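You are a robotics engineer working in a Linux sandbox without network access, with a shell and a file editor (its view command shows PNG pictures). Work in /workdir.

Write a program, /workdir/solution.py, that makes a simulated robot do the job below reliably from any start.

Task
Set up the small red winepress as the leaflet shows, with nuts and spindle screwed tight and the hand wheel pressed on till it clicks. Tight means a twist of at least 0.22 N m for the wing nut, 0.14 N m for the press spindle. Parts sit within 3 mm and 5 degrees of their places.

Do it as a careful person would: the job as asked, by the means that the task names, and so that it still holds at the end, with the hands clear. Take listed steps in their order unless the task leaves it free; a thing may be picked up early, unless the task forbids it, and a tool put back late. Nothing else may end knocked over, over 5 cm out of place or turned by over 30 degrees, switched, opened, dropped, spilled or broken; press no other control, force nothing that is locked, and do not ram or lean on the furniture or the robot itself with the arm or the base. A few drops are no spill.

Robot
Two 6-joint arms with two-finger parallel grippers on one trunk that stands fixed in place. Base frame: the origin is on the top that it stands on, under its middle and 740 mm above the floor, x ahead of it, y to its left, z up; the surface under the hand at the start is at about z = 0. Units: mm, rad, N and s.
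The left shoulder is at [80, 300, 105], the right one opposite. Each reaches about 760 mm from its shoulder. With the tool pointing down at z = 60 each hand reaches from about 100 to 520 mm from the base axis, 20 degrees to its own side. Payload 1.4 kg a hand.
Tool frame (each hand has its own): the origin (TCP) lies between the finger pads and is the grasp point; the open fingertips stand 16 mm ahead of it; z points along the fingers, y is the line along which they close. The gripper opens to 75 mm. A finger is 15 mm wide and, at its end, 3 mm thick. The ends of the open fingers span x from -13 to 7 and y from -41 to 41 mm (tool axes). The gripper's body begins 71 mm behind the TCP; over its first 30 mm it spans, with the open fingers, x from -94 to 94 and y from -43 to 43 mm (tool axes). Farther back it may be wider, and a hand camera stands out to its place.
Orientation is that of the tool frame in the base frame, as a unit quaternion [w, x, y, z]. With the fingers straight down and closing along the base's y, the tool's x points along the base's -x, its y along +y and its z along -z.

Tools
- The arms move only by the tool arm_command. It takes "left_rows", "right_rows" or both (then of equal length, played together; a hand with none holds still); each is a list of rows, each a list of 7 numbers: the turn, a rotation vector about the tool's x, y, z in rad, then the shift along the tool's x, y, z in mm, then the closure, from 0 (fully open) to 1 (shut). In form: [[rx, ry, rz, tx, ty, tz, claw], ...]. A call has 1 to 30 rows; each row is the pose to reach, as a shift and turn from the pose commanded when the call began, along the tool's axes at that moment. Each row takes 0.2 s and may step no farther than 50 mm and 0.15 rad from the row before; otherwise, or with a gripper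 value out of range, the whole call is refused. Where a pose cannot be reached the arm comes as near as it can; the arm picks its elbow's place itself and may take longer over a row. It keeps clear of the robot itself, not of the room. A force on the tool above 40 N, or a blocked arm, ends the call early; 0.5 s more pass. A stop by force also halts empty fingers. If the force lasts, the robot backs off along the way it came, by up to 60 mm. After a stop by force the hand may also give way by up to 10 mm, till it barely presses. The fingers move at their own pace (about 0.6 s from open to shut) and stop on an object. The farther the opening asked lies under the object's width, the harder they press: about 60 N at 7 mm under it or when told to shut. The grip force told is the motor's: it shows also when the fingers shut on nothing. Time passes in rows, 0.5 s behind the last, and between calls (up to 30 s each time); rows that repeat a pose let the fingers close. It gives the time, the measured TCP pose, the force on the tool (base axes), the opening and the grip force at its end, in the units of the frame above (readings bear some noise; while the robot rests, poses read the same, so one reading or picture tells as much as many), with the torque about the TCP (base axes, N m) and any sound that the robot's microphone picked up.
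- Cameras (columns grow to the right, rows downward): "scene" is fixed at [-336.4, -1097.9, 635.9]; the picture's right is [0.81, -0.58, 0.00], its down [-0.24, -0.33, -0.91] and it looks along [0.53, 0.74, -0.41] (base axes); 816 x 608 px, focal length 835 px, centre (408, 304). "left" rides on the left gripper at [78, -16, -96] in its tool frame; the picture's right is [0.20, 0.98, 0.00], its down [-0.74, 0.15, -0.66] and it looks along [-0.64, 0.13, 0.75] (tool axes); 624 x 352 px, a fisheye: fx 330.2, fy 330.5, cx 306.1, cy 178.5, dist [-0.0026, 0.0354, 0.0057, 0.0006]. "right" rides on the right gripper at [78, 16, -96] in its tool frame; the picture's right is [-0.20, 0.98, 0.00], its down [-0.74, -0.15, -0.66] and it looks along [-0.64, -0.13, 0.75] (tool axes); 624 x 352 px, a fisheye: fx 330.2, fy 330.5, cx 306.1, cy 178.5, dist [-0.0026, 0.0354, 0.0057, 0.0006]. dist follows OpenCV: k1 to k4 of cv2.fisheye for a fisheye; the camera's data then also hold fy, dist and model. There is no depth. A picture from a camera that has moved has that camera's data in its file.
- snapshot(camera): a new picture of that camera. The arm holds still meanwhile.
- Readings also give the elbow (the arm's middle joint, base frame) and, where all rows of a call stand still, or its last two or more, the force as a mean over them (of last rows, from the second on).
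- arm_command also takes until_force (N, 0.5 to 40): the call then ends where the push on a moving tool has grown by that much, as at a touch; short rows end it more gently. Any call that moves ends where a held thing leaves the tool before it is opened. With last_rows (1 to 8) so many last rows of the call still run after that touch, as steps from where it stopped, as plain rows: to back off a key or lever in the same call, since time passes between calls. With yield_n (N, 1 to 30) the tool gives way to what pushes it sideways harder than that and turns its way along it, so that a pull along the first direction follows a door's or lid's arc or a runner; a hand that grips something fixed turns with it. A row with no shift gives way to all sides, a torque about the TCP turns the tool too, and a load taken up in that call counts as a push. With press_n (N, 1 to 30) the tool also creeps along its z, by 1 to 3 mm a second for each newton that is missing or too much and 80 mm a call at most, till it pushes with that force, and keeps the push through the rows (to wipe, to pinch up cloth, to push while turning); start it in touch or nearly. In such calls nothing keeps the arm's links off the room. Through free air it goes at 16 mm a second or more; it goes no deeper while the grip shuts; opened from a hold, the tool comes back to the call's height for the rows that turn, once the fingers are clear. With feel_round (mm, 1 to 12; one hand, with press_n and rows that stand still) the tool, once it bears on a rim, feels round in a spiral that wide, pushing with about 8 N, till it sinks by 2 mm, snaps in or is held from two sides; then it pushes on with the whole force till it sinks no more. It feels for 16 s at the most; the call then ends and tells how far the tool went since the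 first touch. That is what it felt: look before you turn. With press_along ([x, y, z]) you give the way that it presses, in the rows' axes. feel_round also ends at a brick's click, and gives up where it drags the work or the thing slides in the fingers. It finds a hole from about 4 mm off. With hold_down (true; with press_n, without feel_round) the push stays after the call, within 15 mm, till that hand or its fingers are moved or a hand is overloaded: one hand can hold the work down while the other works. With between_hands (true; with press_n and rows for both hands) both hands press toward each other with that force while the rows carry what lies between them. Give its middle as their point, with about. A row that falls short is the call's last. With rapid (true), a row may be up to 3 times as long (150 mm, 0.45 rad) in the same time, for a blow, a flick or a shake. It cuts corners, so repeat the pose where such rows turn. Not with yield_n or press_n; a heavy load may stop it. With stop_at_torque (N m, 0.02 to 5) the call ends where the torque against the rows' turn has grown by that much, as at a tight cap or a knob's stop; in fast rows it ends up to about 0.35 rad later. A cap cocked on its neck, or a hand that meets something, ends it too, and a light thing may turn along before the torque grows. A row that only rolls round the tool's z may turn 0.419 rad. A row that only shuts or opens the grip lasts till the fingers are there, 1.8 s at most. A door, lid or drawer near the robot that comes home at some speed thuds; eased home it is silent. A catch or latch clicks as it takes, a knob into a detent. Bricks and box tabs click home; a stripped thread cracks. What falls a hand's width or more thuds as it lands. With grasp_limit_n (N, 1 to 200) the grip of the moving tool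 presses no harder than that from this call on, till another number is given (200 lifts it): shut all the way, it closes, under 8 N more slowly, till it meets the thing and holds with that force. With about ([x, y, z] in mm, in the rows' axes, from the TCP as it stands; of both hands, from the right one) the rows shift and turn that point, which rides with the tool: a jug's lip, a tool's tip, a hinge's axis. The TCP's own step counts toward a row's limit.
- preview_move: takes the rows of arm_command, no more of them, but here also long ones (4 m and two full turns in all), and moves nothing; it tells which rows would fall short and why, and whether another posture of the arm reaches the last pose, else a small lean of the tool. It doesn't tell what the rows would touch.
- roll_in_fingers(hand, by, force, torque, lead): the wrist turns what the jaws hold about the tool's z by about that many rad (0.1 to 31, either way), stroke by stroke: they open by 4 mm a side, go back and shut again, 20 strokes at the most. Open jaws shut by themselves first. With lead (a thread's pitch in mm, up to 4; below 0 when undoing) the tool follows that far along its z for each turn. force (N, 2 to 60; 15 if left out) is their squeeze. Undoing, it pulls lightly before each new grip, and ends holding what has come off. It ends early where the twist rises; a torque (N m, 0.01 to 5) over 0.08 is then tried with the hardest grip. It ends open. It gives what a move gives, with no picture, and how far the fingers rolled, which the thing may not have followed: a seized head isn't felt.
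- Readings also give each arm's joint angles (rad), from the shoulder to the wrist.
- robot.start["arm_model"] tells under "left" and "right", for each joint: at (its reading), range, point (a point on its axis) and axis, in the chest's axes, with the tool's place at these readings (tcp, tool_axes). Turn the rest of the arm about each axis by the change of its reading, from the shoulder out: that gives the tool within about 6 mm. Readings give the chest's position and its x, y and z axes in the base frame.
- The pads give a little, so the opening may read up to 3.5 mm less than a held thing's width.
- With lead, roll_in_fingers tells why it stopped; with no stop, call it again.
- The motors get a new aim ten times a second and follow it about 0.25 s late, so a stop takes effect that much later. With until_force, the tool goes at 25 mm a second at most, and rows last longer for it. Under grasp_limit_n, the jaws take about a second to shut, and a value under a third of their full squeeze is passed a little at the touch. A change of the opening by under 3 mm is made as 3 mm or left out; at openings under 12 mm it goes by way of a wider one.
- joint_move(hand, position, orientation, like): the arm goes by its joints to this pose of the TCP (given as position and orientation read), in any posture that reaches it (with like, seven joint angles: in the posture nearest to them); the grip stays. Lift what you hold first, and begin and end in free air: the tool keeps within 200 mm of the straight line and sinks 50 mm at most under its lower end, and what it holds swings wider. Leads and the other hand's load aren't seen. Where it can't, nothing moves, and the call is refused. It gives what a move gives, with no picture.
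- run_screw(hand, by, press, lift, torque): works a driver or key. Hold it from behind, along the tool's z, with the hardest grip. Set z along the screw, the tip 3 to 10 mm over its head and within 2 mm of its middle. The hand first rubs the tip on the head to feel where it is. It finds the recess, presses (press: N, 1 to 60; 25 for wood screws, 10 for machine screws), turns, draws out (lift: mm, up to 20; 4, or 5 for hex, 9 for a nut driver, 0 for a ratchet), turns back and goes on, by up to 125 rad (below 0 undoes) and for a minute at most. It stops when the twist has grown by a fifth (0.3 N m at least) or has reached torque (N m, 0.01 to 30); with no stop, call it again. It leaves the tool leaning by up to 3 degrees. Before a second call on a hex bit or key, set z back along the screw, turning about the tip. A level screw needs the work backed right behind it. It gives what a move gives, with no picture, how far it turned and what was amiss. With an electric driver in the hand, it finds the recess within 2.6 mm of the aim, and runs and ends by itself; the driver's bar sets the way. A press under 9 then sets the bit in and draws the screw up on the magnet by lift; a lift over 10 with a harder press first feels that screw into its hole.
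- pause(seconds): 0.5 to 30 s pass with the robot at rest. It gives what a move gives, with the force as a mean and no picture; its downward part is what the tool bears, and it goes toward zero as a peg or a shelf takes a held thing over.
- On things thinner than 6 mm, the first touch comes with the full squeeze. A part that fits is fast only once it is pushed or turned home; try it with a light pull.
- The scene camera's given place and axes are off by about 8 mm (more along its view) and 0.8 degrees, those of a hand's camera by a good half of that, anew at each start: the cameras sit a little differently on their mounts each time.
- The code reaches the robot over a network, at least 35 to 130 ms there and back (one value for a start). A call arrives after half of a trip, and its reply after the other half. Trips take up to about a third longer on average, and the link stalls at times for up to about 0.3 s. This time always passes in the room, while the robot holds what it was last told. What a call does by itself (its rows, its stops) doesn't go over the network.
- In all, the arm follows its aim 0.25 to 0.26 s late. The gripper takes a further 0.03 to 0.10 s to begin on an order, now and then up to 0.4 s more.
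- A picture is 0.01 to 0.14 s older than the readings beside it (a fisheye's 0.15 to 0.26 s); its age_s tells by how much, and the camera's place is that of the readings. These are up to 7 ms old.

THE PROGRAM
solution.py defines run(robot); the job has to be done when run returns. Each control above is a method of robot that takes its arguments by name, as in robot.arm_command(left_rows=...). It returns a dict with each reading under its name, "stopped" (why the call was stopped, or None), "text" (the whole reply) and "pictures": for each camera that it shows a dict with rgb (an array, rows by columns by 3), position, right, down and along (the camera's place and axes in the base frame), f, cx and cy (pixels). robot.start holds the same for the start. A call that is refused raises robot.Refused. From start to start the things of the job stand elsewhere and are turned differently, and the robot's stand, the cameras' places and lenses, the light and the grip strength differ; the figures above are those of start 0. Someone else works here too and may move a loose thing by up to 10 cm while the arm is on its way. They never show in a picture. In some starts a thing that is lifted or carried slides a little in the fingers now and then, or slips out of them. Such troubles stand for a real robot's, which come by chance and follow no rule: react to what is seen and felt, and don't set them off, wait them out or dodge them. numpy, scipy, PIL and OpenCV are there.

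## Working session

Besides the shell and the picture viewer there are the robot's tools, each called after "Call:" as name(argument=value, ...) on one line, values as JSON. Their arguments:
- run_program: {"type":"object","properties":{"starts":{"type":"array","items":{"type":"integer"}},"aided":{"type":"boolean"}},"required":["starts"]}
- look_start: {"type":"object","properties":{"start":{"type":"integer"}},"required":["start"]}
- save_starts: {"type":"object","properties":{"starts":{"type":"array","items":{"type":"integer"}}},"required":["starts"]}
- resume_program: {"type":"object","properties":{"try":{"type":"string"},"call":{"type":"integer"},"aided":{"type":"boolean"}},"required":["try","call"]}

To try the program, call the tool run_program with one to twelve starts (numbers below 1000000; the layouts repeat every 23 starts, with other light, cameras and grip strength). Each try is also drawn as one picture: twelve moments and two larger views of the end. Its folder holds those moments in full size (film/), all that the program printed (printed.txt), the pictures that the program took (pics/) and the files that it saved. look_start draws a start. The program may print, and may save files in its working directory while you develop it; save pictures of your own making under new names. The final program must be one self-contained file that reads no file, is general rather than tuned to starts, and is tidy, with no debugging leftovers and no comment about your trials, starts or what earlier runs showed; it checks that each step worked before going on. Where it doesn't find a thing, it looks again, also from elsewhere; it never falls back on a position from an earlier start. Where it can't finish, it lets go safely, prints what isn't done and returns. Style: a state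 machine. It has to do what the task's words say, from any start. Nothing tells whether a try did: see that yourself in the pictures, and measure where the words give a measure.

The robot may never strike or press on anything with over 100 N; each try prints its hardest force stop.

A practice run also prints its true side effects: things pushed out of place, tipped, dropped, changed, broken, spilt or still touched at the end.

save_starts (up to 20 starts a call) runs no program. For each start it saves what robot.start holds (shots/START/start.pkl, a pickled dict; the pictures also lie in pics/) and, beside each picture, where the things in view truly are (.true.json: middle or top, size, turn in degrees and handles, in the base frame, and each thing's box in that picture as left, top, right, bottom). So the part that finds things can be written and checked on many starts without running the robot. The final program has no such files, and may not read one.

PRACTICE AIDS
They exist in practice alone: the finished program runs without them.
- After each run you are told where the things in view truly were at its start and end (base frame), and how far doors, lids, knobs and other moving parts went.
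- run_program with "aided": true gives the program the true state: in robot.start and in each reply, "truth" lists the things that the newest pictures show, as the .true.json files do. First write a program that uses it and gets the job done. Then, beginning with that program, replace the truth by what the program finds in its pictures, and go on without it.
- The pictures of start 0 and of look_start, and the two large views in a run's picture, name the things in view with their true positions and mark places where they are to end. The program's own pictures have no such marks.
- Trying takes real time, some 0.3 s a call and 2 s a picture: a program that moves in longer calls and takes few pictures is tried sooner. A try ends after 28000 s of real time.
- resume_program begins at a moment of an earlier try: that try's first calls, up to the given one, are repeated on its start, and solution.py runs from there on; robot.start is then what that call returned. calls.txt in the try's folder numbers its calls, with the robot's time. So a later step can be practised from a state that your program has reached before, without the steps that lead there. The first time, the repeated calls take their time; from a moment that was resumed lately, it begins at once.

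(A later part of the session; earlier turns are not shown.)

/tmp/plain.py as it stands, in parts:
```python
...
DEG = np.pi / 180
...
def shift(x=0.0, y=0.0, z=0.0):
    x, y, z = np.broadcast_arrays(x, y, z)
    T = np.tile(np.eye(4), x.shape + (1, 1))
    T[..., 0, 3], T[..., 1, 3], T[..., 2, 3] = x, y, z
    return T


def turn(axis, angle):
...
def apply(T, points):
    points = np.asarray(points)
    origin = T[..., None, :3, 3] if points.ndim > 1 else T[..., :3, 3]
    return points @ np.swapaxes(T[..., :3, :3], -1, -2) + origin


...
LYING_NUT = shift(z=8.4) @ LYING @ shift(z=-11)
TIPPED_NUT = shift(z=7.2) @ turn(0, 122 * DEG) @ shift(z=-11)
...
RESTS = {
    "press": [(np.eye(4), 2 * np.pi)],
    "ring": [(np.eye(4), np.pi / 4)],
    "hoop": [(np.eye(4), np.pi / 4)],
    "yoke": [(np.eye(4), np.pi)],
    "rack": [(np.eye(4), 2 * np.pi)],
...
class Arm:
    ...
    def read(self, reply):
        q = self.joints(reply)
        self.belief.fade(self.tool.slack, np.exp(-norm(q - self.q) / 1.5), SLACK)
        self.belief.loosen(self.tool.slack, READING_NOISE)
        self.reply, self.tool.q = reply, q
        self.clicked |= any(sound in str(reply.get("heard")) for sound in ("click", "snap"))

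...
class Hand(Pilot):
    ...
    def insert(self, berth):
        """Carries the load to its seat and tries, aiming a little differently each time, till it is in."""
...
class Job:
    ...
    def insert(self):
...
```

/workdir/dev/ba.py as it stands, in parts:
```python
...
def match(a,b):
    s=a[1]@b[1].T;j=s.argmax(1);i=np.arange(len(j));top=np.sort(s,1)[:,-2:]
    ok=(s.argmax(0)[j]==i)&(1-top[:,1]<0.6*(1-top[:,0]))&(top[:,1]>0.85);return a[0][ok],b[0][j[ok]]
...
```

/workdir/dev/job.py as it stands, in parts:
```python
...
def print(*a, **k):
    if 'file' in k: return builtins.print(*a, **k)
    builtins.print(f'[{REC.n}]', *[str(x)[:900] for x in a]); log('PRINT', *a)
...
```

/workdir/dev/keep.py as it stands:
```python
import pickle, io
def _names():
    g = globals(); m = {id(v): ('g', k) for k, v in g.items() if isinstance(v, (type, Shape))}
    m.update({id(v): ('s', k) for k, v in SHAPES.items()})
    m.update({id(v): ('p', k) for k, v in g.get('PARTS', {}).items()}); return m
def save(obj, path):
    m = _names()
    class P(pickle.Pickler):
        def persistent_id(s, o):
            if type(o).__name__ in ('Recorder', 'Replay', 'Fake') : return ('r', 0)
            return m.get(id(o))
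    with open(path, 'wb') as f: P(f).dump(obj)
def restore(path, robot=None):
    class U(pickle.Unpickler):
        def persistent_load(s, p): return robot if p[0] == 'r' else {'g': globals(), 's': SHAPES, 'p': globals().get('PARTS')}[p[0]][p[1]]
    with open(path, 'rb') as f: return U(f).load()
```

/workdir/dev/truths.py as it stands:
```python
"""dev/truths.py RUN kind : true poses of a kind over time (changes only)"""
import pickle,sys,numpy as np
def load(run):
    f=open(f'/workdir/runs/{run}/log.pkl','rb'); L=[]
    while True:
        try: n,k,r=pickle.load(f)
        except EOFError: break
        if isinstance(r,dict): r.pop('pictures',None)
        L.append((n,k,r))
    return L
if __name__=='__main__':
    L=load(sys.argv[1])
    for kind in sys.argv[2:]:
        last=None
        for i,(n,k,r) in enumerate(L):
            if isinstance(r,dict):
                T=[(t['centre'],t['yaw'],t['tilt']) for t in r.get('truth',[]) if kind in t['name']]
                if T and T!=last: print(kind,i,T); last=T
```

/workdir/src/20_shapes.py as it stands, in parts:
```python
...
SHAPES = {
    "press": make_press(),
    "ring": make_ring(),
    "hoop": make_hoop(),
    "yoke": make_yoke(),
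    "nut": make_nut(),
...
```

```bash
cd /workdir && sed -n 465,515p runs/022_start22/dev.txt | cut -c1-220; cat dev/z19.py; python3 dev/z19.py 2>/dev/null | tail -40
```

```text
[857]    turn rows 19 got 91 twist 0.05 open 2.9 z 182.3 F [-0.2 -2.7 -0.4] drift [-0.75  0.68 -0.89]
[862]   stroke 20 grip 0 at 89 open 37.0 twist 0.03 ([353.0, -20.0, 192.0], 164.0, 0)
[863]    turn rows 19 got 88 twist 0.07 open 37.0 z 182.0 F [-0.4 -1.  -0.1] drift [-0.13  0.29 -0.02]
[868]   stroke 21 grip 1 at 91 open 2.9 twist -0.01 ([353.0, -20.0, 192.0], 74.0, 0)
[869]    turn rows 19 got 90 twist 0.02 open 2.9 z 181.6 F [-0.8 -1.5  0.4] drift [-0.56  0.9   0.75]
[873]  examine nut sup 0.74 moved (0.0 -0.0 0.0 | 0.1 -0.0 0.7) tool (-0.0 0.3 -0.1 | 0.0 0.1 0.0)
[875]   stroke 22 grip 0 at 91 open 37.0 twist 0.03 ([353.0, -20.0, 192.0], -16.0, 0)
[876]    turn rows 19 got 90 twist 0.01 open 37.0 z 181.4 F [-0.8 -3.  -0.2] drift [-0.75  0.45  0.81]
[881]   stroke 23 grip 1 at 91 open 2.7 twist 0.00 ([353.0, -20.0, 191.0], -106.0, 0)
[882]    turn rows 19 got 91 twist 0.06 open 2.7 z 181.1 F [-0.5 -1.2 -0.1] drift [-0.35  0.98 -0.49]
[887]   stroke 24 grip 0 at 90 open 37.0 twist 0.02 ([353.0, -20.0, 191.0], 163.0, 0)
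[888] PRINT STOPPED 888 arm_command stopped in row 11 (right hand): the torque grew by the amount asked; the commanded pose is now the measured one
[888]    reply {'stopped in row 11 (right hand)': 'the torque grew by the amount asked; the commanded pose is now the measured one'}
[888] TIGHTEN nut t 2098 real 3206 cpu 227
[889]    turn rows 2 got 54 twist 0.23 open 37.0 z 180.9 F [ 0.4 -2.3  0.9] drift [-0.93  1.46 -0.2 ]
[890]    turn rows 2 got 58 twist 0.17 open 37.0 z 180.9 F [ 0.5 -0.4  0.8] drift [-0.91  1.13  0.17]
[891]    turn rows 2 got 62 twist 0.22 open 37.0 z 180.8 F [ 1.  -1.3 -0.7] drift [-0.76  1.07 -0.25]
[892]    turn rows 2 got 65 twist 0.27 open 37.0 z 180.8 F [ 2.1 -0.5  0.1] drift [-0.77  1.47 -0.45]
[893]    turn rows 2 got 69 twist 0.22 open 37.0 z 180.8 F [ 1.7 -0.8 -0.7] drift [-1.09  1.08  0.36]
[894]    turn rows 2 got 73 twist 0.31 open 36.8 z 180.8 F [ 2.1 -0.7 -0.3] drift [-2.09  1.3   0.08]
[895]    turn rows 2 got 78 twist 0.15 open 36.8 z 180.8 F [ 0.2 -1.5 -0.6] drift [-2.81  1.37 -0.38]
[896]    turn rows 2 got 82 twist 0.06 open 36.5 z 180.8 F [ 0.6 -1.3  0.3] drift [-2.66  1.53 -0.01]
[897] PRINT STOPPED 897 arm_command stopped in row 3 (right hand): the held thing left the tool; the commanded pose is now the measured one
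[897]    reply {'stopped in row 3 (right hand)': 'the held thing left the tool; the commanded pose is now the measured one'}
[897] PRINT TIGHTEN: the right arm stopped short: stopped in row 3 (right hand): the held thing left the tool; the commanded pose is now the measured one
[897] RECOVER nut t 2110 real 3235 cpu 227
[900] CHECK nut t 2113 real 3238 cpu 228
[901]  examine nut sup 0.45 moved (-0.0 0.2 0.1 | 0.0 -0.3 -0.7) tool (0.1 -0.0 0.4 | 0.0 0.0 0.0)
[903]  examine nut sup 0.45 moved (-0.3 -0.3 0.4 | 0.1 0.1 -0.5) tool (-1.3 0.3 0.4 | -0.1 -0.2 -0.1)
[905]  examine nut sup 0.43 moved (0.0 0.0 0.0 | -0.0 0.0 0.0) tool (0.0 0.2 -0.0 | -0.1 0.0 -0.0)
[905]   sits (0.3 -0.1 0.7 | 0.2 0.2 -43.2) ([353.0, -20.0, 191.0], 168.0, 0)
[905] SEARCH nut t 2125 real 3253 cpu 233
[912]  locate nut False [356.38 -21.05 192.15] z axis [ 0. -0.  1.] ([353.0, -20.0, 191.0], 168.0, 0)
[912] CHECK nut t 2140 real 3266 cpu 234
[913]  examine nut sup 0.58 moved (0.5 0.4 -0.3 | 0.1 0.3 -0.1) tool (0.4 -0.1 -0.0 | 0.0 0.0 -0.2)
[913]   sits (0.0 0.0 0.4 | -0.0 -0.0 -43.3) ([353.0, -20.0, 191.0], 168.0, 0)
[916]  examine nut sup 0.42 moved (0.0 0.0 0.0 | -0.0 -0.0 -0.0) tool (-0.2 -0.1 0.1 | -0.0 -0.1 0.2)
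[919] PRINT GRIP_THREAD: the fingers closed to 0 mm on the nut
[919] RECOVER nut t 2156 real 3280 cpu 237
[921] CHECK nut t 2159 real 3283 cpu 237
[922]  examine nut sup 0.45 moved (0.0 0.0 0.0 | -0.0 -0.0 -0.0) tool (-0.2 -0.1 -0.4 | 0.1 -0.1 -0.0)
[924]  examine nut sup 0.53 moved (0.0 -0.4 -0.4 | 0.0 0.1 2.2) tool (-0.8 -0.3 0.3 | 0.0 -0.2 0.1)
[924]   sits (0.0 -0.0 -0.1 | -0.0 -0.0 -41.1) ([353.0, -20.0, 191.0], 168.0, 0)
[927]  examine nut sup 0.42 moved (-0.0 0.0 0.0 | -0.0 -0.0 0.0) tool (-0.0 0.3 0.0 | -0.0 0.0 0.0)
[930] PRINT GRIP_THREAD: the fingers closed to 0 mm on the nut
[930] RECOVER nut t 2182 real 3304 cpu 241
[932] CHECK nut t 2186 real 3306 cpu 241
[933]  examine nut sup 0.50 moved (0.2 -0.5 0.1 | -0.1 -0.5 -2.4) tool (-0.4 0.1 -0.5 | 0.0 -0.1 -0.0)
[933]   sits (-0.0 -0.0 0.1 | -0.0 0.0 -43.5) ([353.0, -20.0, 191.0], 168.0, 0)
[936]  examine nut sup 0.53 moved (0.2 -0.3 0.4 | 0.0 -0.0 11.4) tool (0.3 0.2 0.1 | -0.0 0.1 0.0)
[939] PRINT GRIP_THREAD: the fingers closed to 0 mm on the nut
# tighten sequences: hand angle / true nut angle / twist / opening
import sys,re; sys.path.insert(0,'/workdir/dev')
from truths import *
for run in sys.argv[1:]:
    try: dev=open(f'/workdir/runs/{run}/dev.txt').read().split('\n')
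    except: continue
    if not any('TIGHTEN nut' in l for l in dev): continue
    L=load(run); on=False; out=''
    for l in dev:
        if ' stroke ' in l: grip=l.split()[4]; pos=re.findall(r'\[([-\d.]+), ([-\d.]+), ',l); pos=np.array(pos[0],float) if pos else None
        if 'TIGHTEN nut' in l and 'PRINT' not in l: on=True; out+=f'\n{run[:3]}/{run[9:]} g{grip}:'; y0=None; h0=None
        elif on and 'turn rows' in l:
            i=int(l[1:l.index(']')]); w=l.split(); T=[t for t in L[i][2].get('truth',[]) if 'nut' in t['name'] and pos is not None and np.hypot(*(np.array(t['centre'][:2])-pos))<10]
            y=T[0]['yaw'] if T else np.nan; y0=y if y0 is None else y0; h0=float(w[5]) if h0 is None else h0
            out+=f" {float(w[5])-h0:.0f}/{(y0-y+90)%180-90:.0f}:{w[7][1:]}"
        elif on and 'examine nut' in l or 'stroke' in l or 'ADVANCE' in l:
            if on and 'examine nut' in l:
                i=int(l[1:l.index(']')])-1; T=[t for t in L[i][2].get('truth',[]) if 'nut' in t['name'] and pos is not None and np.hypot(*(np.array(t['centre'][:2])-pos))<10]
                if T and y0 is not None: out+=f" end {(y0-T[0]['yaw']+90)%180-90:.0f}"
            on=False
    print(out,end='')
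```

```bash
cd /workdir && export OMP_NUM_THREADS=1 OPENBLAS_NUM_THREADS=1 && timeout 500 python3 dev/z19.py $(ls runs | grep -E '^02[12]_') 2>&1 | tail -40
```

```text
021/10 g0: 0/0:.17 4/3:.19 7/7:.18 11/11:.26 15/14:.33 19/18:.38 end 18
021/10 g1: 0/0:.28 4/3:.32 8/6:.37 end 6
021/12 g0: 0/0:.16 4/4:.15 end 4
021/12 g1: 0/0:.22 4/3:.36 7/6:.44 end 6
021/12 g1: 0/0:.31 4/3:.38 end 3
021/15 g0: 0/0:.20 3/3:.28 6/6:.32 11/7:.39 end 7
021/15 g0: 0/0:.13 4/4:.23 8/7:.25 11/10:.26 15/14:.33 19/15:.44 end 15
021/16 g0: 0/0:.14 4/3:.20 8/7:.36 11/10:.22 15/13:.31 19/14:.41 end 14
021/16 g0: 0/0:.07 3/3:.25 8/7:.17 11/11:.17 15/14:.25 19/15:.26 24/16:.20 28/16:.17 33/16:.01 37/16:0.04 end 16
021/16 g1: 0/0:.42 3/0:.42 end 1
021/17 g0: 0/0:.28 4/3:.20 7/7:.25 11/9:.24 15/11:.40 19/12:.29 24/13:.26 28/13:.08 33/13:0.05 38/12:0.18 end 12
021/17 g1: 0/0:.36 4/0:.34 end 0
021/17 g0: 0/0:.08 4/3:.23 8/6:.13 11/8:.22 16/9:.25 20/9:.13 25/9:.07 29/9:0.01 34/9:0.24 end 8
021/17 g1: 0/0:.41 4/1:.39 end 1
021/2 g1: 0/0:.18 3/4:.25 7/7:.34 11/10:.40 end 10
021/2 g0: 0/0:.08 4/4:.18 7/7:.20 11/11:.16 15/15:.45 19/17:.22 22/20:.34 27/21:.37 end 21
021/4 g0: 0/0:.22 3/4:.21 7/7:.31 10/10:.39 end 10
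021/4 g1: 0/0:.25 4/3:.29 8/6:.38 end 7
021/8 g0: 0/0:.23 4/4:.38 8/8:.36 12/11:.37 end 11
021/8 g0: 0/0:.17 3/3:.23 8/7:.30 11/11:.29 15/14:.44 end 14
022/10 g0: 0/0:.15 3/3:.21 7/7:.23 11/10:.26 15/13:.47 end 13
022/10 g1: 0/0:.27 4/3:.37 end 3
022/11 g0: 0/0:.24 4/3:.25 8/7:.16 end 7
022/11 g1: 0/0:.37 4/3:.45 end 3
022/11 g0: 0/0:.20 end 0
022/11 g1: 0/0:.28 4/2:.35 8/5:.46 end 5
022/14 g1: 0/0:.21 4/3:.28 7/6:.32 12/9:.41 end 9
022/14 g0: 0/0:.19 4/4:.36 8/7:.39 end 7
022/18 g0: 0/0:.03 4/4:.21 8/7:.21 12/10:.21 15/12:.30 19/14:.37 end 14
022/18 g1: 0/0:.17 3/3:.26 7/6:.30 11/9:.35 14/12:.42 end 12
022/19 g0: 0/0:.13 3/3:.15 7/7:.19 11/10:.27 15/14:.31 19/16:.31 23/17:.29 27/18:.30 32/18:.23 36/18:.12 41/18:0.10 46/18:0.31 end 17
022/19 g1: 0/0:.43 5/0:.39 end 1
022/19 g0: 0/0:.13 4/4:.14 7/7:.27 11/11:.31 15/14:.37 end 14
022/20 g1: 0/0:.24 4/3:.31 8/5:.36 end 6
022/20 g0: 0/0:.30 2/2:.41 end 2
022/20 g1: 0/0:.28 4/3:.36 7/6:.40 end 6
022/22 g0: 0/0:.18 3/3:.21 7/7:.38 11/10:.27 14/12:.41 end 12
022/22 g0: 0/0:.23 4/4:.17 8/8:.22 11/11:.27 15/13:.22 19/14:.31 24/14:.15 28/14:.06 end -58
022/6 g0: 0/0:.25 4/4:.37 7/7:.33 11/10:.34 14/12:.34 18/15:.43 end 15
```

```bash
cd /workdir && cat dev/d1.py; export OMP_NUM_THREADS=1 OPENBLAS_NUM_THREADS=1; timeout 550 python3 dev/d1.py $(ls runs | grep -E '^0(1[5-9]|2[012])_') 2>&1 | tail -40
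```

```text
import sys,glob,os,re,numpy as np; sys.path.insert(0,'/workdir/dev')
from truths import load
for d in sorted(glob.glob('/workdir/runs/0[12]*')):
    if not os.path.exists(d+'/dev.txt'): continue
    txt=open(d+'/dev.txt').read()
    ev=[(int(m.group(1)),m.group(2)) for m in re.finditer(r'\[(\d+)\] PRINT (?:STOPPED.*(left the)|.*dropped on purpose|.*slipped out)',txt)]
    if not ev: continue
    L=load(os.path.basename(d)); off=0
    lines=txt.split('\n')
    for n,w in ev:
        kind=[l.split()[2] for l in lines if re.match(r'\[\d+\] (INSERT|FETCH|SET_DOWN) ',l) and int(l[1:l.index(']')])<=n][-1]
        loc=[l for l in lines if ' locate ' in l and int(l[1:l.index(']')])>=n][:1]
        print(os.path.basename(d),n,'slip' if w else 'other',kind,loc)
021_start10 341 slip hoop ['[351]  locate hoop True [557.58 317.78   8.5 ] z axis [0. 0. 1.] ([561.0, 313.0, 9.0], 103.0, 0)']
021_start10 1361 slip spindle []
021_start15 1169 slip wheel ['[1180]  locate wheel True [429.02  31.72   7.  ] z axis [0. 0. 1.] None']
021_start8 366 slip stave ['[394]  locate stave False [ 312.22 -160.8   100.1 ] z axis [0.12 0.08 0.99] ([304.0, -155.0, 101.0], -139.0, 0)']
022_start10 922 slip wheel ['[934]  locate wheel True [ 316.   -456.17    7.  ] z axis [0. 0. 1.] None']
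022_start10 945 slip wheel ['[960]  locate wheel False [ 497.36 -351.05   29.08] z axis [-0.01 -0.    1.  ] None']
022_start10 947 other wheel ['[960]  locate wheel False [ 497.36 -351.05   29.08] z axis [-0.01 -0.    1.  ] None']
022_start14 807 slip nut []
022_start19 101 slip parcel ['[114]  locate parcel False [ 527.72 -490.95   38.89] z axis [-0.01 -0.    1.  ] ([483.0, -244.0, 18.0], -164.0, 0)']
022_start19 103 other parcel ['[114]  locate parcel False [ 527.72 -490.95   38.89] z axis [-0.01 -0.    1.  ] ([483.0, -244.0, 18.0], -164.0, 0)']
022_start20 390 slip yoke ['[401]  locate yoke True [269.02  66.89   7.  ] z axis [0. 0. 1.] ([292.0, 67.0, 7.0], -2.0, 0)']
022_start22 897 slip nut ['[912]  locate nut False [356.38 -21.05 192.15] z axis [ 0. -0.  1.] ([353.0, -20.0, 191.0], 168.0, 0)']
022_start5 205 slip stave ['[215]  locate stave True [206.48 -60.1    6.  ] z axis [-0.01 -1.    0.  ] ([337.0, -30.0, 14.0], -56.0, 85)']
Traceback (most recent call last):
  File "/workdir/dev/d1.py", line 11, in <module>
    kind=[l.split()[2] for l in lines if re.match(r'\[\d+\] (INSERT|FETCH|SET_DOWN) ',l) and int(l[1:l.index(']')])<=n][-1]
         ~~~~~~~~~~~~~~~~~~~~~~~~~~~~~~~~~~~~~~~~~~~~~~~~~~~~~~~~~~~~~~~~~~~~~~~~~~~~~~~~~~~~~~~~~~~~~~~~~~~~~~~~~~~~~~^^^^
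IndexError: list index out of range
```

```bash
cd /workdir && cat dev/lab.py dev/rec.py dev/sum.py dev/final.py
```

```text
# dev tail: drops things on purpose on their way to the press and records the search pictures
ORDER = ['stave', 'nut', 'wheel', 'plunger', 'stave', 'spindle', 'beaker', 'stave', 'hoop', 'nut', 'parcel', 'yoke', 'stave', 'ring', 'wheel', 'spindle', 'plunger', 'stave']
HEIGHT = dict(stave=89, nut=201, wheel=250, plunger=160, spindle=185, beaker=19, hoop=157, parcel=86, yoke=200, ring=72)
def run(robot):
    robot = Recorder(robot); job = Job(robot); sc = job.scene; rnd = np.random.default_rng(START); t0 = time.time()
    keep = {}
    survey = Scene.survey
    def survey2(s): keep['p'] = survey(s); return keep['p']
    Scene.survey = survey2
    job.survey(); os.makedirs('ck', exist_ok=True)
    save([(p.rgb, p.eye.pose, p.eye.local.value, p.opening, p.wood, p.focal, p.centre, p.lens) for p in keep['p']], 'survey.pkl')
    for kind in ORDER[START % 3:] + ORDER[:START % 3]:
        if time.time() - t0 > 1350: break
        try:
            things = [t for t in sc.all(kind) if t.known and not t.seated]
            if not things: continue
            thing = things[rnd.integers(len(things))]; sc.searching = False
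            legs = job.planner.first_legs(thing)
            if not legs: log('no legs', kind); continue
            plan = legs[0]; job.thing = thing; job.kind = kind; job.use(plan.hand); hand = plan.hand; arm = hand.arm
            if not (hand.approach(thing, plan.twin, plan.hold) and hand.take(thing, plan.twin, plan.hold)):
                log('not taken', kind); hand.withdraw(); thing.found = False; continue
            goals = []
            for k in range(300):
                target = sc.press.pose[:3, 3] + (rnd.normal(0, 45, 3) * [1, 1, 0] if kind != 'beaker' else [-90, -90, 0])
                u = rnd.uniform(0.5, 1); p = thing.middle * (1 - u) + target * u; p[2] = HEIGHT[kind] + thing.shape.middle[2] + rnd.uniform(0, 60)
                pose = shift(*p - thing.middle) @ about(thing.middle, turn(2, rnd.uniform(-1, 1)) @ turn(1, -rnd.uniform(0, 0.5) * (k > 150))) @ arm.pose
                q = arm.tool.joints_for(pose)
                if joint_room(q) > 0.05 and hand.room(q[None], arm.opening)[0] > 10: goals.append(q); break
            if not goals: goals = [arm.q]
            real = arm.robot
            class Dropper:
                Refused = real.Refused
                def __getattr__(_, n): return getattr(real, n)
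                def arm_command(_, **k):
                    rows = k[arm.hand + '_rows']
                    if len(rows) < 9: return real.arm_command(**k)
                    rows = rows[:int(rnd.uniform(0.5, 1) * len(rows))]
                    for r in rows[-2:]: r[6] = 0.0
                    arm.robot = real; arm.read(real.arm_command(**{arm.hand + '_rows': rows}, grasp_limit_n=200)); arm.forget_aim()
                    raise Trouble('dropped on purpose')
            arm.robot = Dropper()
            try: hand.travel(goals[0])
            except Trouble: pass
            arm.robot = real; arm.grip(75); at = thing.middle; hand.let_go(None); thing.found = False; thing.missed_at = [at]
            sc.searching = True; hand.withdraw(); arm.fix_aim()
            place = at * [1, 1, 0]; job.use(min(job.hands, key=lambda h: norm(place - h.arm.base)))
            REC.truths = []
            pictures = job.hand.look_round(place)
            truths = list(REC.truths)
            save((job, sc.things.index(thing), at, [(p.rgb, p.eye.pose, p.eye.local.value, p.opening, p.wood, p.focal, p.centre, p.lens) for p in pictures], truths), f'ck/{REC.n:04d}.pkl')
            sc.locate(thing, TopView(pictures, place[:2] + [[-200], [200]]), RESTS[kind], 0.3)
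            log('LAB', kind, 'from', at, 'found', thing.found, thing.middle, thing.pose[:3, 2], truth(kind, at))
            if kind == 'stave': thing.seated = True; thing.parent = None
        except Trouble as e:
            log('trouble', kind, e)
            try:
                if job.hand.arm.held: job.hand.let_go(None); thing.found = False
                job.hand.withdraw(); job.hand.arm.fix_aim()
            except Trouble: pass
        except Exception:
            print('CRASH', traceback.format_exc()[-700:]); break
import pickle, time, os, sys
np.set_printoptions(precision=2, suppress=True, linewidth=200)
class Recorder:
    def __init__(s, robot):
        s.r = robot; s.start = robot.start; s.Refused = robot.Refused; s.n = 0; s.truths = []; globals()['REC'] = s; s.f = open('log.pkl', 'wb'); s.put('start', {}, robot.start); s.wait = 0
    def put(s, name, k, r):
        if isinstance(r, dict) and r.get('pictures'):
            r = {**r, 'pictures': {c: {**p, 'rgb': cv2.imencode('.png', p['rgb'], [cv2.IMWRITE_PNG_COMPRESSION, 1])[1]} for c, p in r['pictures'].items()}}
        pickle.dump((name, k, r), s.f); s.f.flush()
    def __getattr__(s, name):
        def call(**k):
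            s.n += 1; t = time.time()
            try: r = getattr(s.r, name)(**k)
            except s.Refused as e:
                s.put(name, k, str(e)); print('REFUSED', name, e); raise
            s.wait += time.time() - t
            s.put(name, k, r)
            if r.get('truth'): s.truths = s.truths[-5:] + [r['truth']]
            if r.get('stopped'): print('STOPPED', s.n, name, r['stopped'])
            return r
        return call
import sys,re
for run in sys.argv[1:]:
    print('==',run); cur=''
    for l in open(f'/workdir/runs/{run}/dev.txt'):
        n=l.split(']')[0][1:]; l=l.split('] ',1)[1].rstrip()
        if l.startswith(' plan'):
            if cur: print(cur)
            w=l.split(); cur=f'[{n}] {w[1]} {w[2][0]} c{w[4]} w{w[6]} p{w[8]}'+(' SPOT' if w[10]=='True' else '')+(f' a{w[-1][:-3]}' if w[1]=='stave' else '')+' '
        elif 'try_seat' in l: cur+='+' if 'True' in l else '-'
        elif 'sits' in l: cur+=' sits '+l.split('sits ')[1].split(')')[0]+')'
        elif 'TROUBLE' in l or 'PRINT' in l: cur+=f' !![{n}]'+l[6:70]+' '
        elif l.startswith(('SEARCH','DRAG','SET_DOWN','TIGHTEN','CLICK')): cur+=' '+l.split()[0]
    print(cur)
"""true final offsets (press frame) of the parts"""
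import sys; sys.path.insert(0,'/workdir/dev')
from truths import *
for run in sys.argv[1:]:
    L=load(run); last={}
    for n,k,r in L:
        if isinstance(r,dict) and r.get('truth'):
            by={}
            for t in r['truth']: by.setdefault(t['name'].split()[-1],[]).append(t)
            for kk,v in by.items():
                if len(v)>=len(last.get(kk,[])) or kk!='nut': last[kk]=v
    st=np.array([t['centre'][:2] for t in last['stave']]); nuts=np.array([t['centre'] for t in last['nut']])
    if (nuts[:,2]>185).all() and len(nuts)==2:
        c=nuts[:,:2].mean(0); d=nuts[0,:2]-nuts[1,:2]; d*=np.sign(d[1]); yaw=np.arctan2(-d[0],d[1])
    else: c=np.array(last['ring'][0]['centre'][:2]); yaw=0
    R=np.array([[np.cos(yaw),-np.sin(yaw)],[np.sin(yaw),np.cos(yaw)]])
    out=f'{run} axis {c} yaw {np.degrees(yaw):.1f}: '
    for kk in 'beaker ring parcel hoop plunger yoke spindle wheel'.split():
        if kk in last:
            t=last[kk][0]; o=(np.array(t['centre'][:2])-c)@R-([-90,-90] if kk=='beaker' else 0)
            out+=f"{kk} {o[0]:.1f},{o[1]:.1f},z{t['centre'][2]:.0f}"+(f",t{t['tilt']}" if t['tilt'] else '')+' | '
    print(out)
```

```bash
cd /workdir && cat dev/truths.py; cat > dev/d2.py <<'EOF'
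import sys,glob,os,re,numpy as np; sys.path.insert(0,'/workdir/dev')
from truths import load
np.set_printoptions(precision=0,suppress=True)
for run in sys.argv[1:]:
    d='/workdir/runs/'+run
    if not os.path.exists(d+'/dev.txt'): continue
    txt=open(d+'/dev.txt').read(); lines=txt.split('\n')
    ev=[int(m.group(1)) for m in re.finditer(r'\[(\d+)\] PRINT (?:STOPPED.*left the|.*dropped on purpose)',txt)]
    if not ev: continue
    L=load(run)
    for n in ev:
        num=lambda l:int(l[1:l.index(']')])
        st=[l for l in lines if re.match(r'\[\d+\] (INSERT|FETCH|SET_DOWN|TIGHTEN) ',l) and num(l)<=n][-1]
        kind=st.split()[2]
        r=L[n][2]; hand='left' if 'left_rows' in L[n][1] else 'right'
        g=[i for i in range(n,0,-1) if L[i][1].get('grasp_limit_n') is not None][0]
        after=[[t['centre']+[t['tilt']] for t in L[i][2].get('truth') or [] if kind in t['name'].split()[-1]] for i in range(n,min(n+25,len(L))) if isinstance(L[i][2],dict)]
        after=[a for a in after if a][-1:] 
        if after and kind=='stave': after=[[a for a in after[0] if a[3]>5]]
        print(run,n,kind,st.split()[1],'grasp call',g,'t since',round(r['t']-L[g][2]['t'],1),'from',np.array(L[g][2][hand+'_position']),'at',np.array(r[hand+'_position']),(r['stopped'] or '')[:20],len(L[n][1][hand+'_rows']),after)
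EOF
timeout 550 python3 dev/d2.py $(ls runs | grep -E '^0(1[5-9]|2[012])_') 2>&1 | tail -40
```

```text
"""dev/truths.py RUN kind : true poses of a kind over time (changes only)"""
import pickle,sys,numpy as np
def load(run):
    f=open(f'/workdir/runs/{run}/log.pkl','rb'); L=[]
    while True:
        try: n,k,r=pickle.load(f)
        except EOFError: break
        if isinstance(r,dict): r.pop('pictures',None)
        L.append((n,k,r))
    return L
if __name__=='__main__':
    L=load(sys.argv[1])
    for kind in sys.argv[2:]:
        last=None
        for i,(n,k,r) in enumerate(L):
            if isinstance(r,dict):
                T=[(t['centre'],t['yaw'],t['tilt']) for t in r.get('truth',[]) if kind in t['name']]
                if T and T!=last: print(kind,i,T); last=T
021_start10 341 hoop INSERT grasp call 338 t since 6.5 from [568. 259.  24.] at [524. 237. 265.] stopped in row 8 (le 27 [[[354.0, -110.0, 159.0, 0]]]
021_start10 1361 spindle INSERT grasp call 831 t since 1686.9 from [ 555. -283.   18.] at [338. -86. 281.] stopped in row 8 (ri 20 []
021_start15 1169 wheel INSERT grasp call 1166 t since 5.4 from [427.  60.  16.] at [422.  40. 165.] stopped in row 6 (le 20 []
021_start8 366 stave INSERT grasp call 345 t since 66.5 from [303. 290.  87.] at [ 330. -128.  166.] stopped in row 7 (le 18 [[]]
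022_start10 922 wheel INSERT grasp call 919 t since 4.4 from [ 255. -466.   16.] at [ 349. -427.  125.] stopped in row 6 (ri 30 []
022_start10 945 wheel INSERT grasp call 942 t since 4.6 from [ 305. -452.   19.] at [ 388. -377.  134.] stopped in row 6 (ri 21 []
022_start14 807 nut INSERT grasp call 799 t since 20.9 from [273. -76.  22.] at [338. 336. 200.] stopped in row 12 (l 20 [[[353.0, 330.0, 198.0, 0], [353.0, 150.0, 191.0, 0]]]
022_start19 101 parcel INSERT grasp call 98 t since 6.4 from [ 488. -251.   26.] at [ 431. -233.  182.] stopped in row 6 (ri 14 [[[483.0, -244.0, 18.0, 0]]]
022_start20 390 yoke INSERT grasp call 387 t since 5.8 from [313.  84.  30.] at [302.  86. 141.] stopped in row 4 (ri 24 [[[292.0, 67.0, 22.0, 0]]]
022_start22 897 nut TIGHTEN grasp call 887 t since 14.0 from [352. -26. 207.] at [332. -13. 207.] stopped in row 3 (ri 3 [[[353.0, -200.0, 191.0, 0], [353.0, -20.0, 191.0, 0]]]
022_start5 205 stave INSERT grasp call 202 t since 7.1 from [277. 141.  93.] at [386.  -8. 220.] stopped in row 8 (ri 23 [[[337.0, -30.0, 14.0, 85]]]
```

```bash
cd /workdir && cp -r src /tmp/src_024 && cat > /tmp/t1.py <<'EOF'
exec(open('/workdir/dev/load.py').read())
def resting(kind,tilt,az=0):
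    shape=SHAPES[kind]; R=turn(0,tilt*DEG)@turn(2,az*DEG)@shift(*-shape.middle)
    return shift(z=-apply(R,shape.ends.reshape(-1,3))[:,2].min())@R
for k,t,a,old in (('nut',90,0,LYING_NUT),('nut',122,0,TIPPED_NUT),('nut',90,20,LYING_NUT@turn(2,20*DEG)),('spindle',83,0,RESTS['spindle'][0][0]),('spindle',83,30,RESTS['spindle'][0][0]),('plunger',112,0,np.eye(4)),('beaker',88,0,np.eye(4)),('press',0,0,np.eye(4))):
    print(k,t,a,resting(k,t,a)[:3,3],old[:3,3],apply(resting(k,t,a),SHAPES[k].middle))
EOF
python3 /tmp/t1.py; cat dev/rp.py dev/b6.py dev/sv.py | head -80
```

```text
nut 90 0 [ 0.  10.9  8.3] [ 0.  11.   8.4] [0.  0.  8.3]
nut 122 0 [ 0.    9.24 13.08] [ 0.    9.33 13.03] [0.  0.  7.3]
nut 90 20 [ 0.   10.9   8.34] [ 0.  11.   8.4] [0.   0.   8.34]
spindle 83 0 [ 0.   38.21  9.04] [ 0.   38.71  6.75] [ 0.    0.   13.73]
spindle 83 30 [ 0.   38.21  7.04] [ 0.   38.71  6.75] [ 0.    0.   11.73]
plunger 112 0 [ 0.   30.6  37.76] [0. 0. 0.] [ 0.   0.  25.4]
beaker 88 0 [ 0.   19.99 25.56] [0. 0. 0.] [ 0.    0.   26.26]
press 0 0 [22.88  8.    0.  ] [0. 0. 0.] [ 0.  0. 96.]
# generic replay: exec'd by a script that defines patches in PATCH(); args SRC RUN ck stop
import sys,os
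src=sys.argv[1]
exec(open('/workdir/dev/load.py').read().replace('/workdir/src/',src+'/'))
run,n,stop=sys.argv[2],int(sys.argv[3]),int(sys.argv[4])
R=Replay(run,stop)
for _ in range(n): next(R.it);R.n+=1
job,state,_,_=restore(f'/workdir/runs/{run}/ck/{n:04d}.pkl',R)
for a in job.scene.arms: a.robot=R
sc=job.scene
def go():
    global state
    try:
        while state is not State.DONE: state=job.step(state)
    except Replay.End as e: print('end',e)
exec(open('/workdir/dev/load.py').read())
run,n=sys.argv[1],int(sys.argv[2])
job,state,_,_=restore(f'/workdir/runs/{run}/ck/{n:04d}.pkl',None)
t=time.time(); st=job.choose(); p=job.plan
print(st,time.time()-t, job.thing.middle)
if p: print(p.hand.arm.hand,p.cost,p.hold.width,p.hold.pitch/DEG,p.spot is not None,(p.thing.pose@p.twin@p.hold.pose)[:3])
else:
    d=job.planner.drag(job.thing); print(d and (d[0].arm.hand,d[1][:3],d[2]))
# dump the calibrated survey of runs
exec(open('/workdir/dev/load.py').read())
class Stop(Exception): pass
def loc(s,t,top,*a):
    save((s,top.pictures,r.truth),f'/workdir/v/sv/{run}.pkl'); raise Stop
Scene.locate=loc
for run in sys.argv[1:]:
    r=Replay(run);sc=Scene(r);t0=time.time()
    try: sc.take_stock()
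    except Stop: print(run,f'{time.time()-t0:.0f}s',flush=True)
    except BaseException as e: print(run,'ERR',e)
```

```bash
cd /workdir && cat dev/t26.py dev/t27.py; ls v/sv | tr '\n' ' '; grep -n "LYING\|TIPPED_NUT" -r src | cut -c1-120
```

```text
# survey margins of all kinds with the present code: true merit vs best false one
exec(open('/workdir/dev/load.py').read())
G=[];_g=Guess.__init__
def g(s,*a,**k): _g(s,*a,**k);G.append(s)
Guess.__init__=g
for run in sys.argv[1:]:
    sc,pics,truth=restore(f'/workdir/v/sv/{run}.pkl');top=TopView(pics,AREA);out=run+':'
    for kind in FINDING_ORDER:
      for th in sc.all(kind):
        G.clear();sc.locate(th,top,RESTS[kind][:1],0.15)
        T=np.array([t['centre'][:2] for k,t in truth.items() if k[0]==dict(rack='stave',block='holder').get(kind,kind)])
        if not len(T): out+=f' {kind}?'*(kind!='press');continue
        if kind=='rack': T=T.mean(0)[None]
        ok=[s for s in G if sc.distance(apply(s.pose,s.shape.skin),0,[th]+sc.all('stave')*(kind=='rack')).min()>-5]
        t=max([s.merit for s in ok if norm(T-s.middle[:2]).min()<22]+[-1]); x=max([(s.merit,tuple(s.middle[:2].round())) for s in ok if norm(T-s.middle[:2]).min()>=22]+[(0,)])
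        wrong=not th.found or norm(T-th.middle[:2]).min()>22
        if wrong or t-x[0]<0.15: out+=f" {'WRONG ' if wrong else ''}{kind} {t:.2f} vs {x[0]:.2f} {np.array(x[1:])} true {T.tolist()};"
    print(out,flush=True)
# the candidates of the small things in dumped surveys
exec(open('/workdir/dev/load.py').read())
G=[];_g=Guess.__init__
def g(s,*a,**k): _g(s,*a,**k);G.append(s)
Guess.__init__=g
for run in sys.argv[1:]:
    sc,pics,truth=restore(f'/workdir/v/sv/{run}.pkl');top=TopView(pics,AREA);out=run+':'
    for kind in FINDING_ORDER:
      for th in sc.all(kind):
        G.clear();sc.locate(th,top,RESTS[kind][:1],0.15)
        if kind in('spindle','nut','wheel','block'):
            ok=sorted([s for s in G if sc.distance(apply(s.pose,s.shape.skin),0,[th]).min()>-5],key=lambda s:-s.merit); L=[]
            for s in ok:
                if all(norm(s.middle-o.middle)>25 for o in L): L.append(s)
            out+=f' | {kind[:2]}'+''.join(f" {s.middle[0]:.0f},{s.middle[1]:.0f}:{s.merit:.2f}"+(f"/{s.support:.2f}" if kind=='spindle' else '') for s in L[:2+(kind=='spindle')])
    print(out,flush=True)
018_start0.pkl 018_start1.pkl 018_start13.pkl 018_start21.pkl 018_start3.pkl 018_start5.pkl 018_start7.pkl 018_start9.pkl 019_start11.pkl 019_start14.pkl 019_start6.pkl 021_start10.pkl 021_start12.pkl 021_start15.pkl 021_start16.pkl 021_start17.pkl 021_start2.pkl 021_start4.pkl 021_start5.pkl 021_start8.pkl 022_start10.pkl 022_start11.pkl 022_start14.pkl 022_start18.pkl 022_start19.pkl 022_start20.pkl 022_start22.pkl 022_start5.pkl 022_start6.pkl src/50_search.py:7:LYING = turn(0, np.pi / 2)
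src/50_search.py:8:LYING_NUT = shift(z=8.4) @ LYING @ shift(z=-11)
src/50_search.py:9:TIPPED_NUT = shift(z=7.2) @ turn(0, 122 * DEG) @ shift(z=-11)
src/50_search.py:24:    "nut": [(LYING_NUT, 2 * np.pi), (np.eye(4), np.pi), (TIPPED_NUT, 2 * np.pi),
src/50_search.py:25:            (LYING_NUT @ turn(2, 20 * DEG), 2 * np.pi), (LYING_NUT @ turn(2, -20 * DEG), 2 * np.pi)]
src/50_search.py:28:              (shift(z=13) @ LYING @ shift(z=-45), 2 * np.pi)],
```

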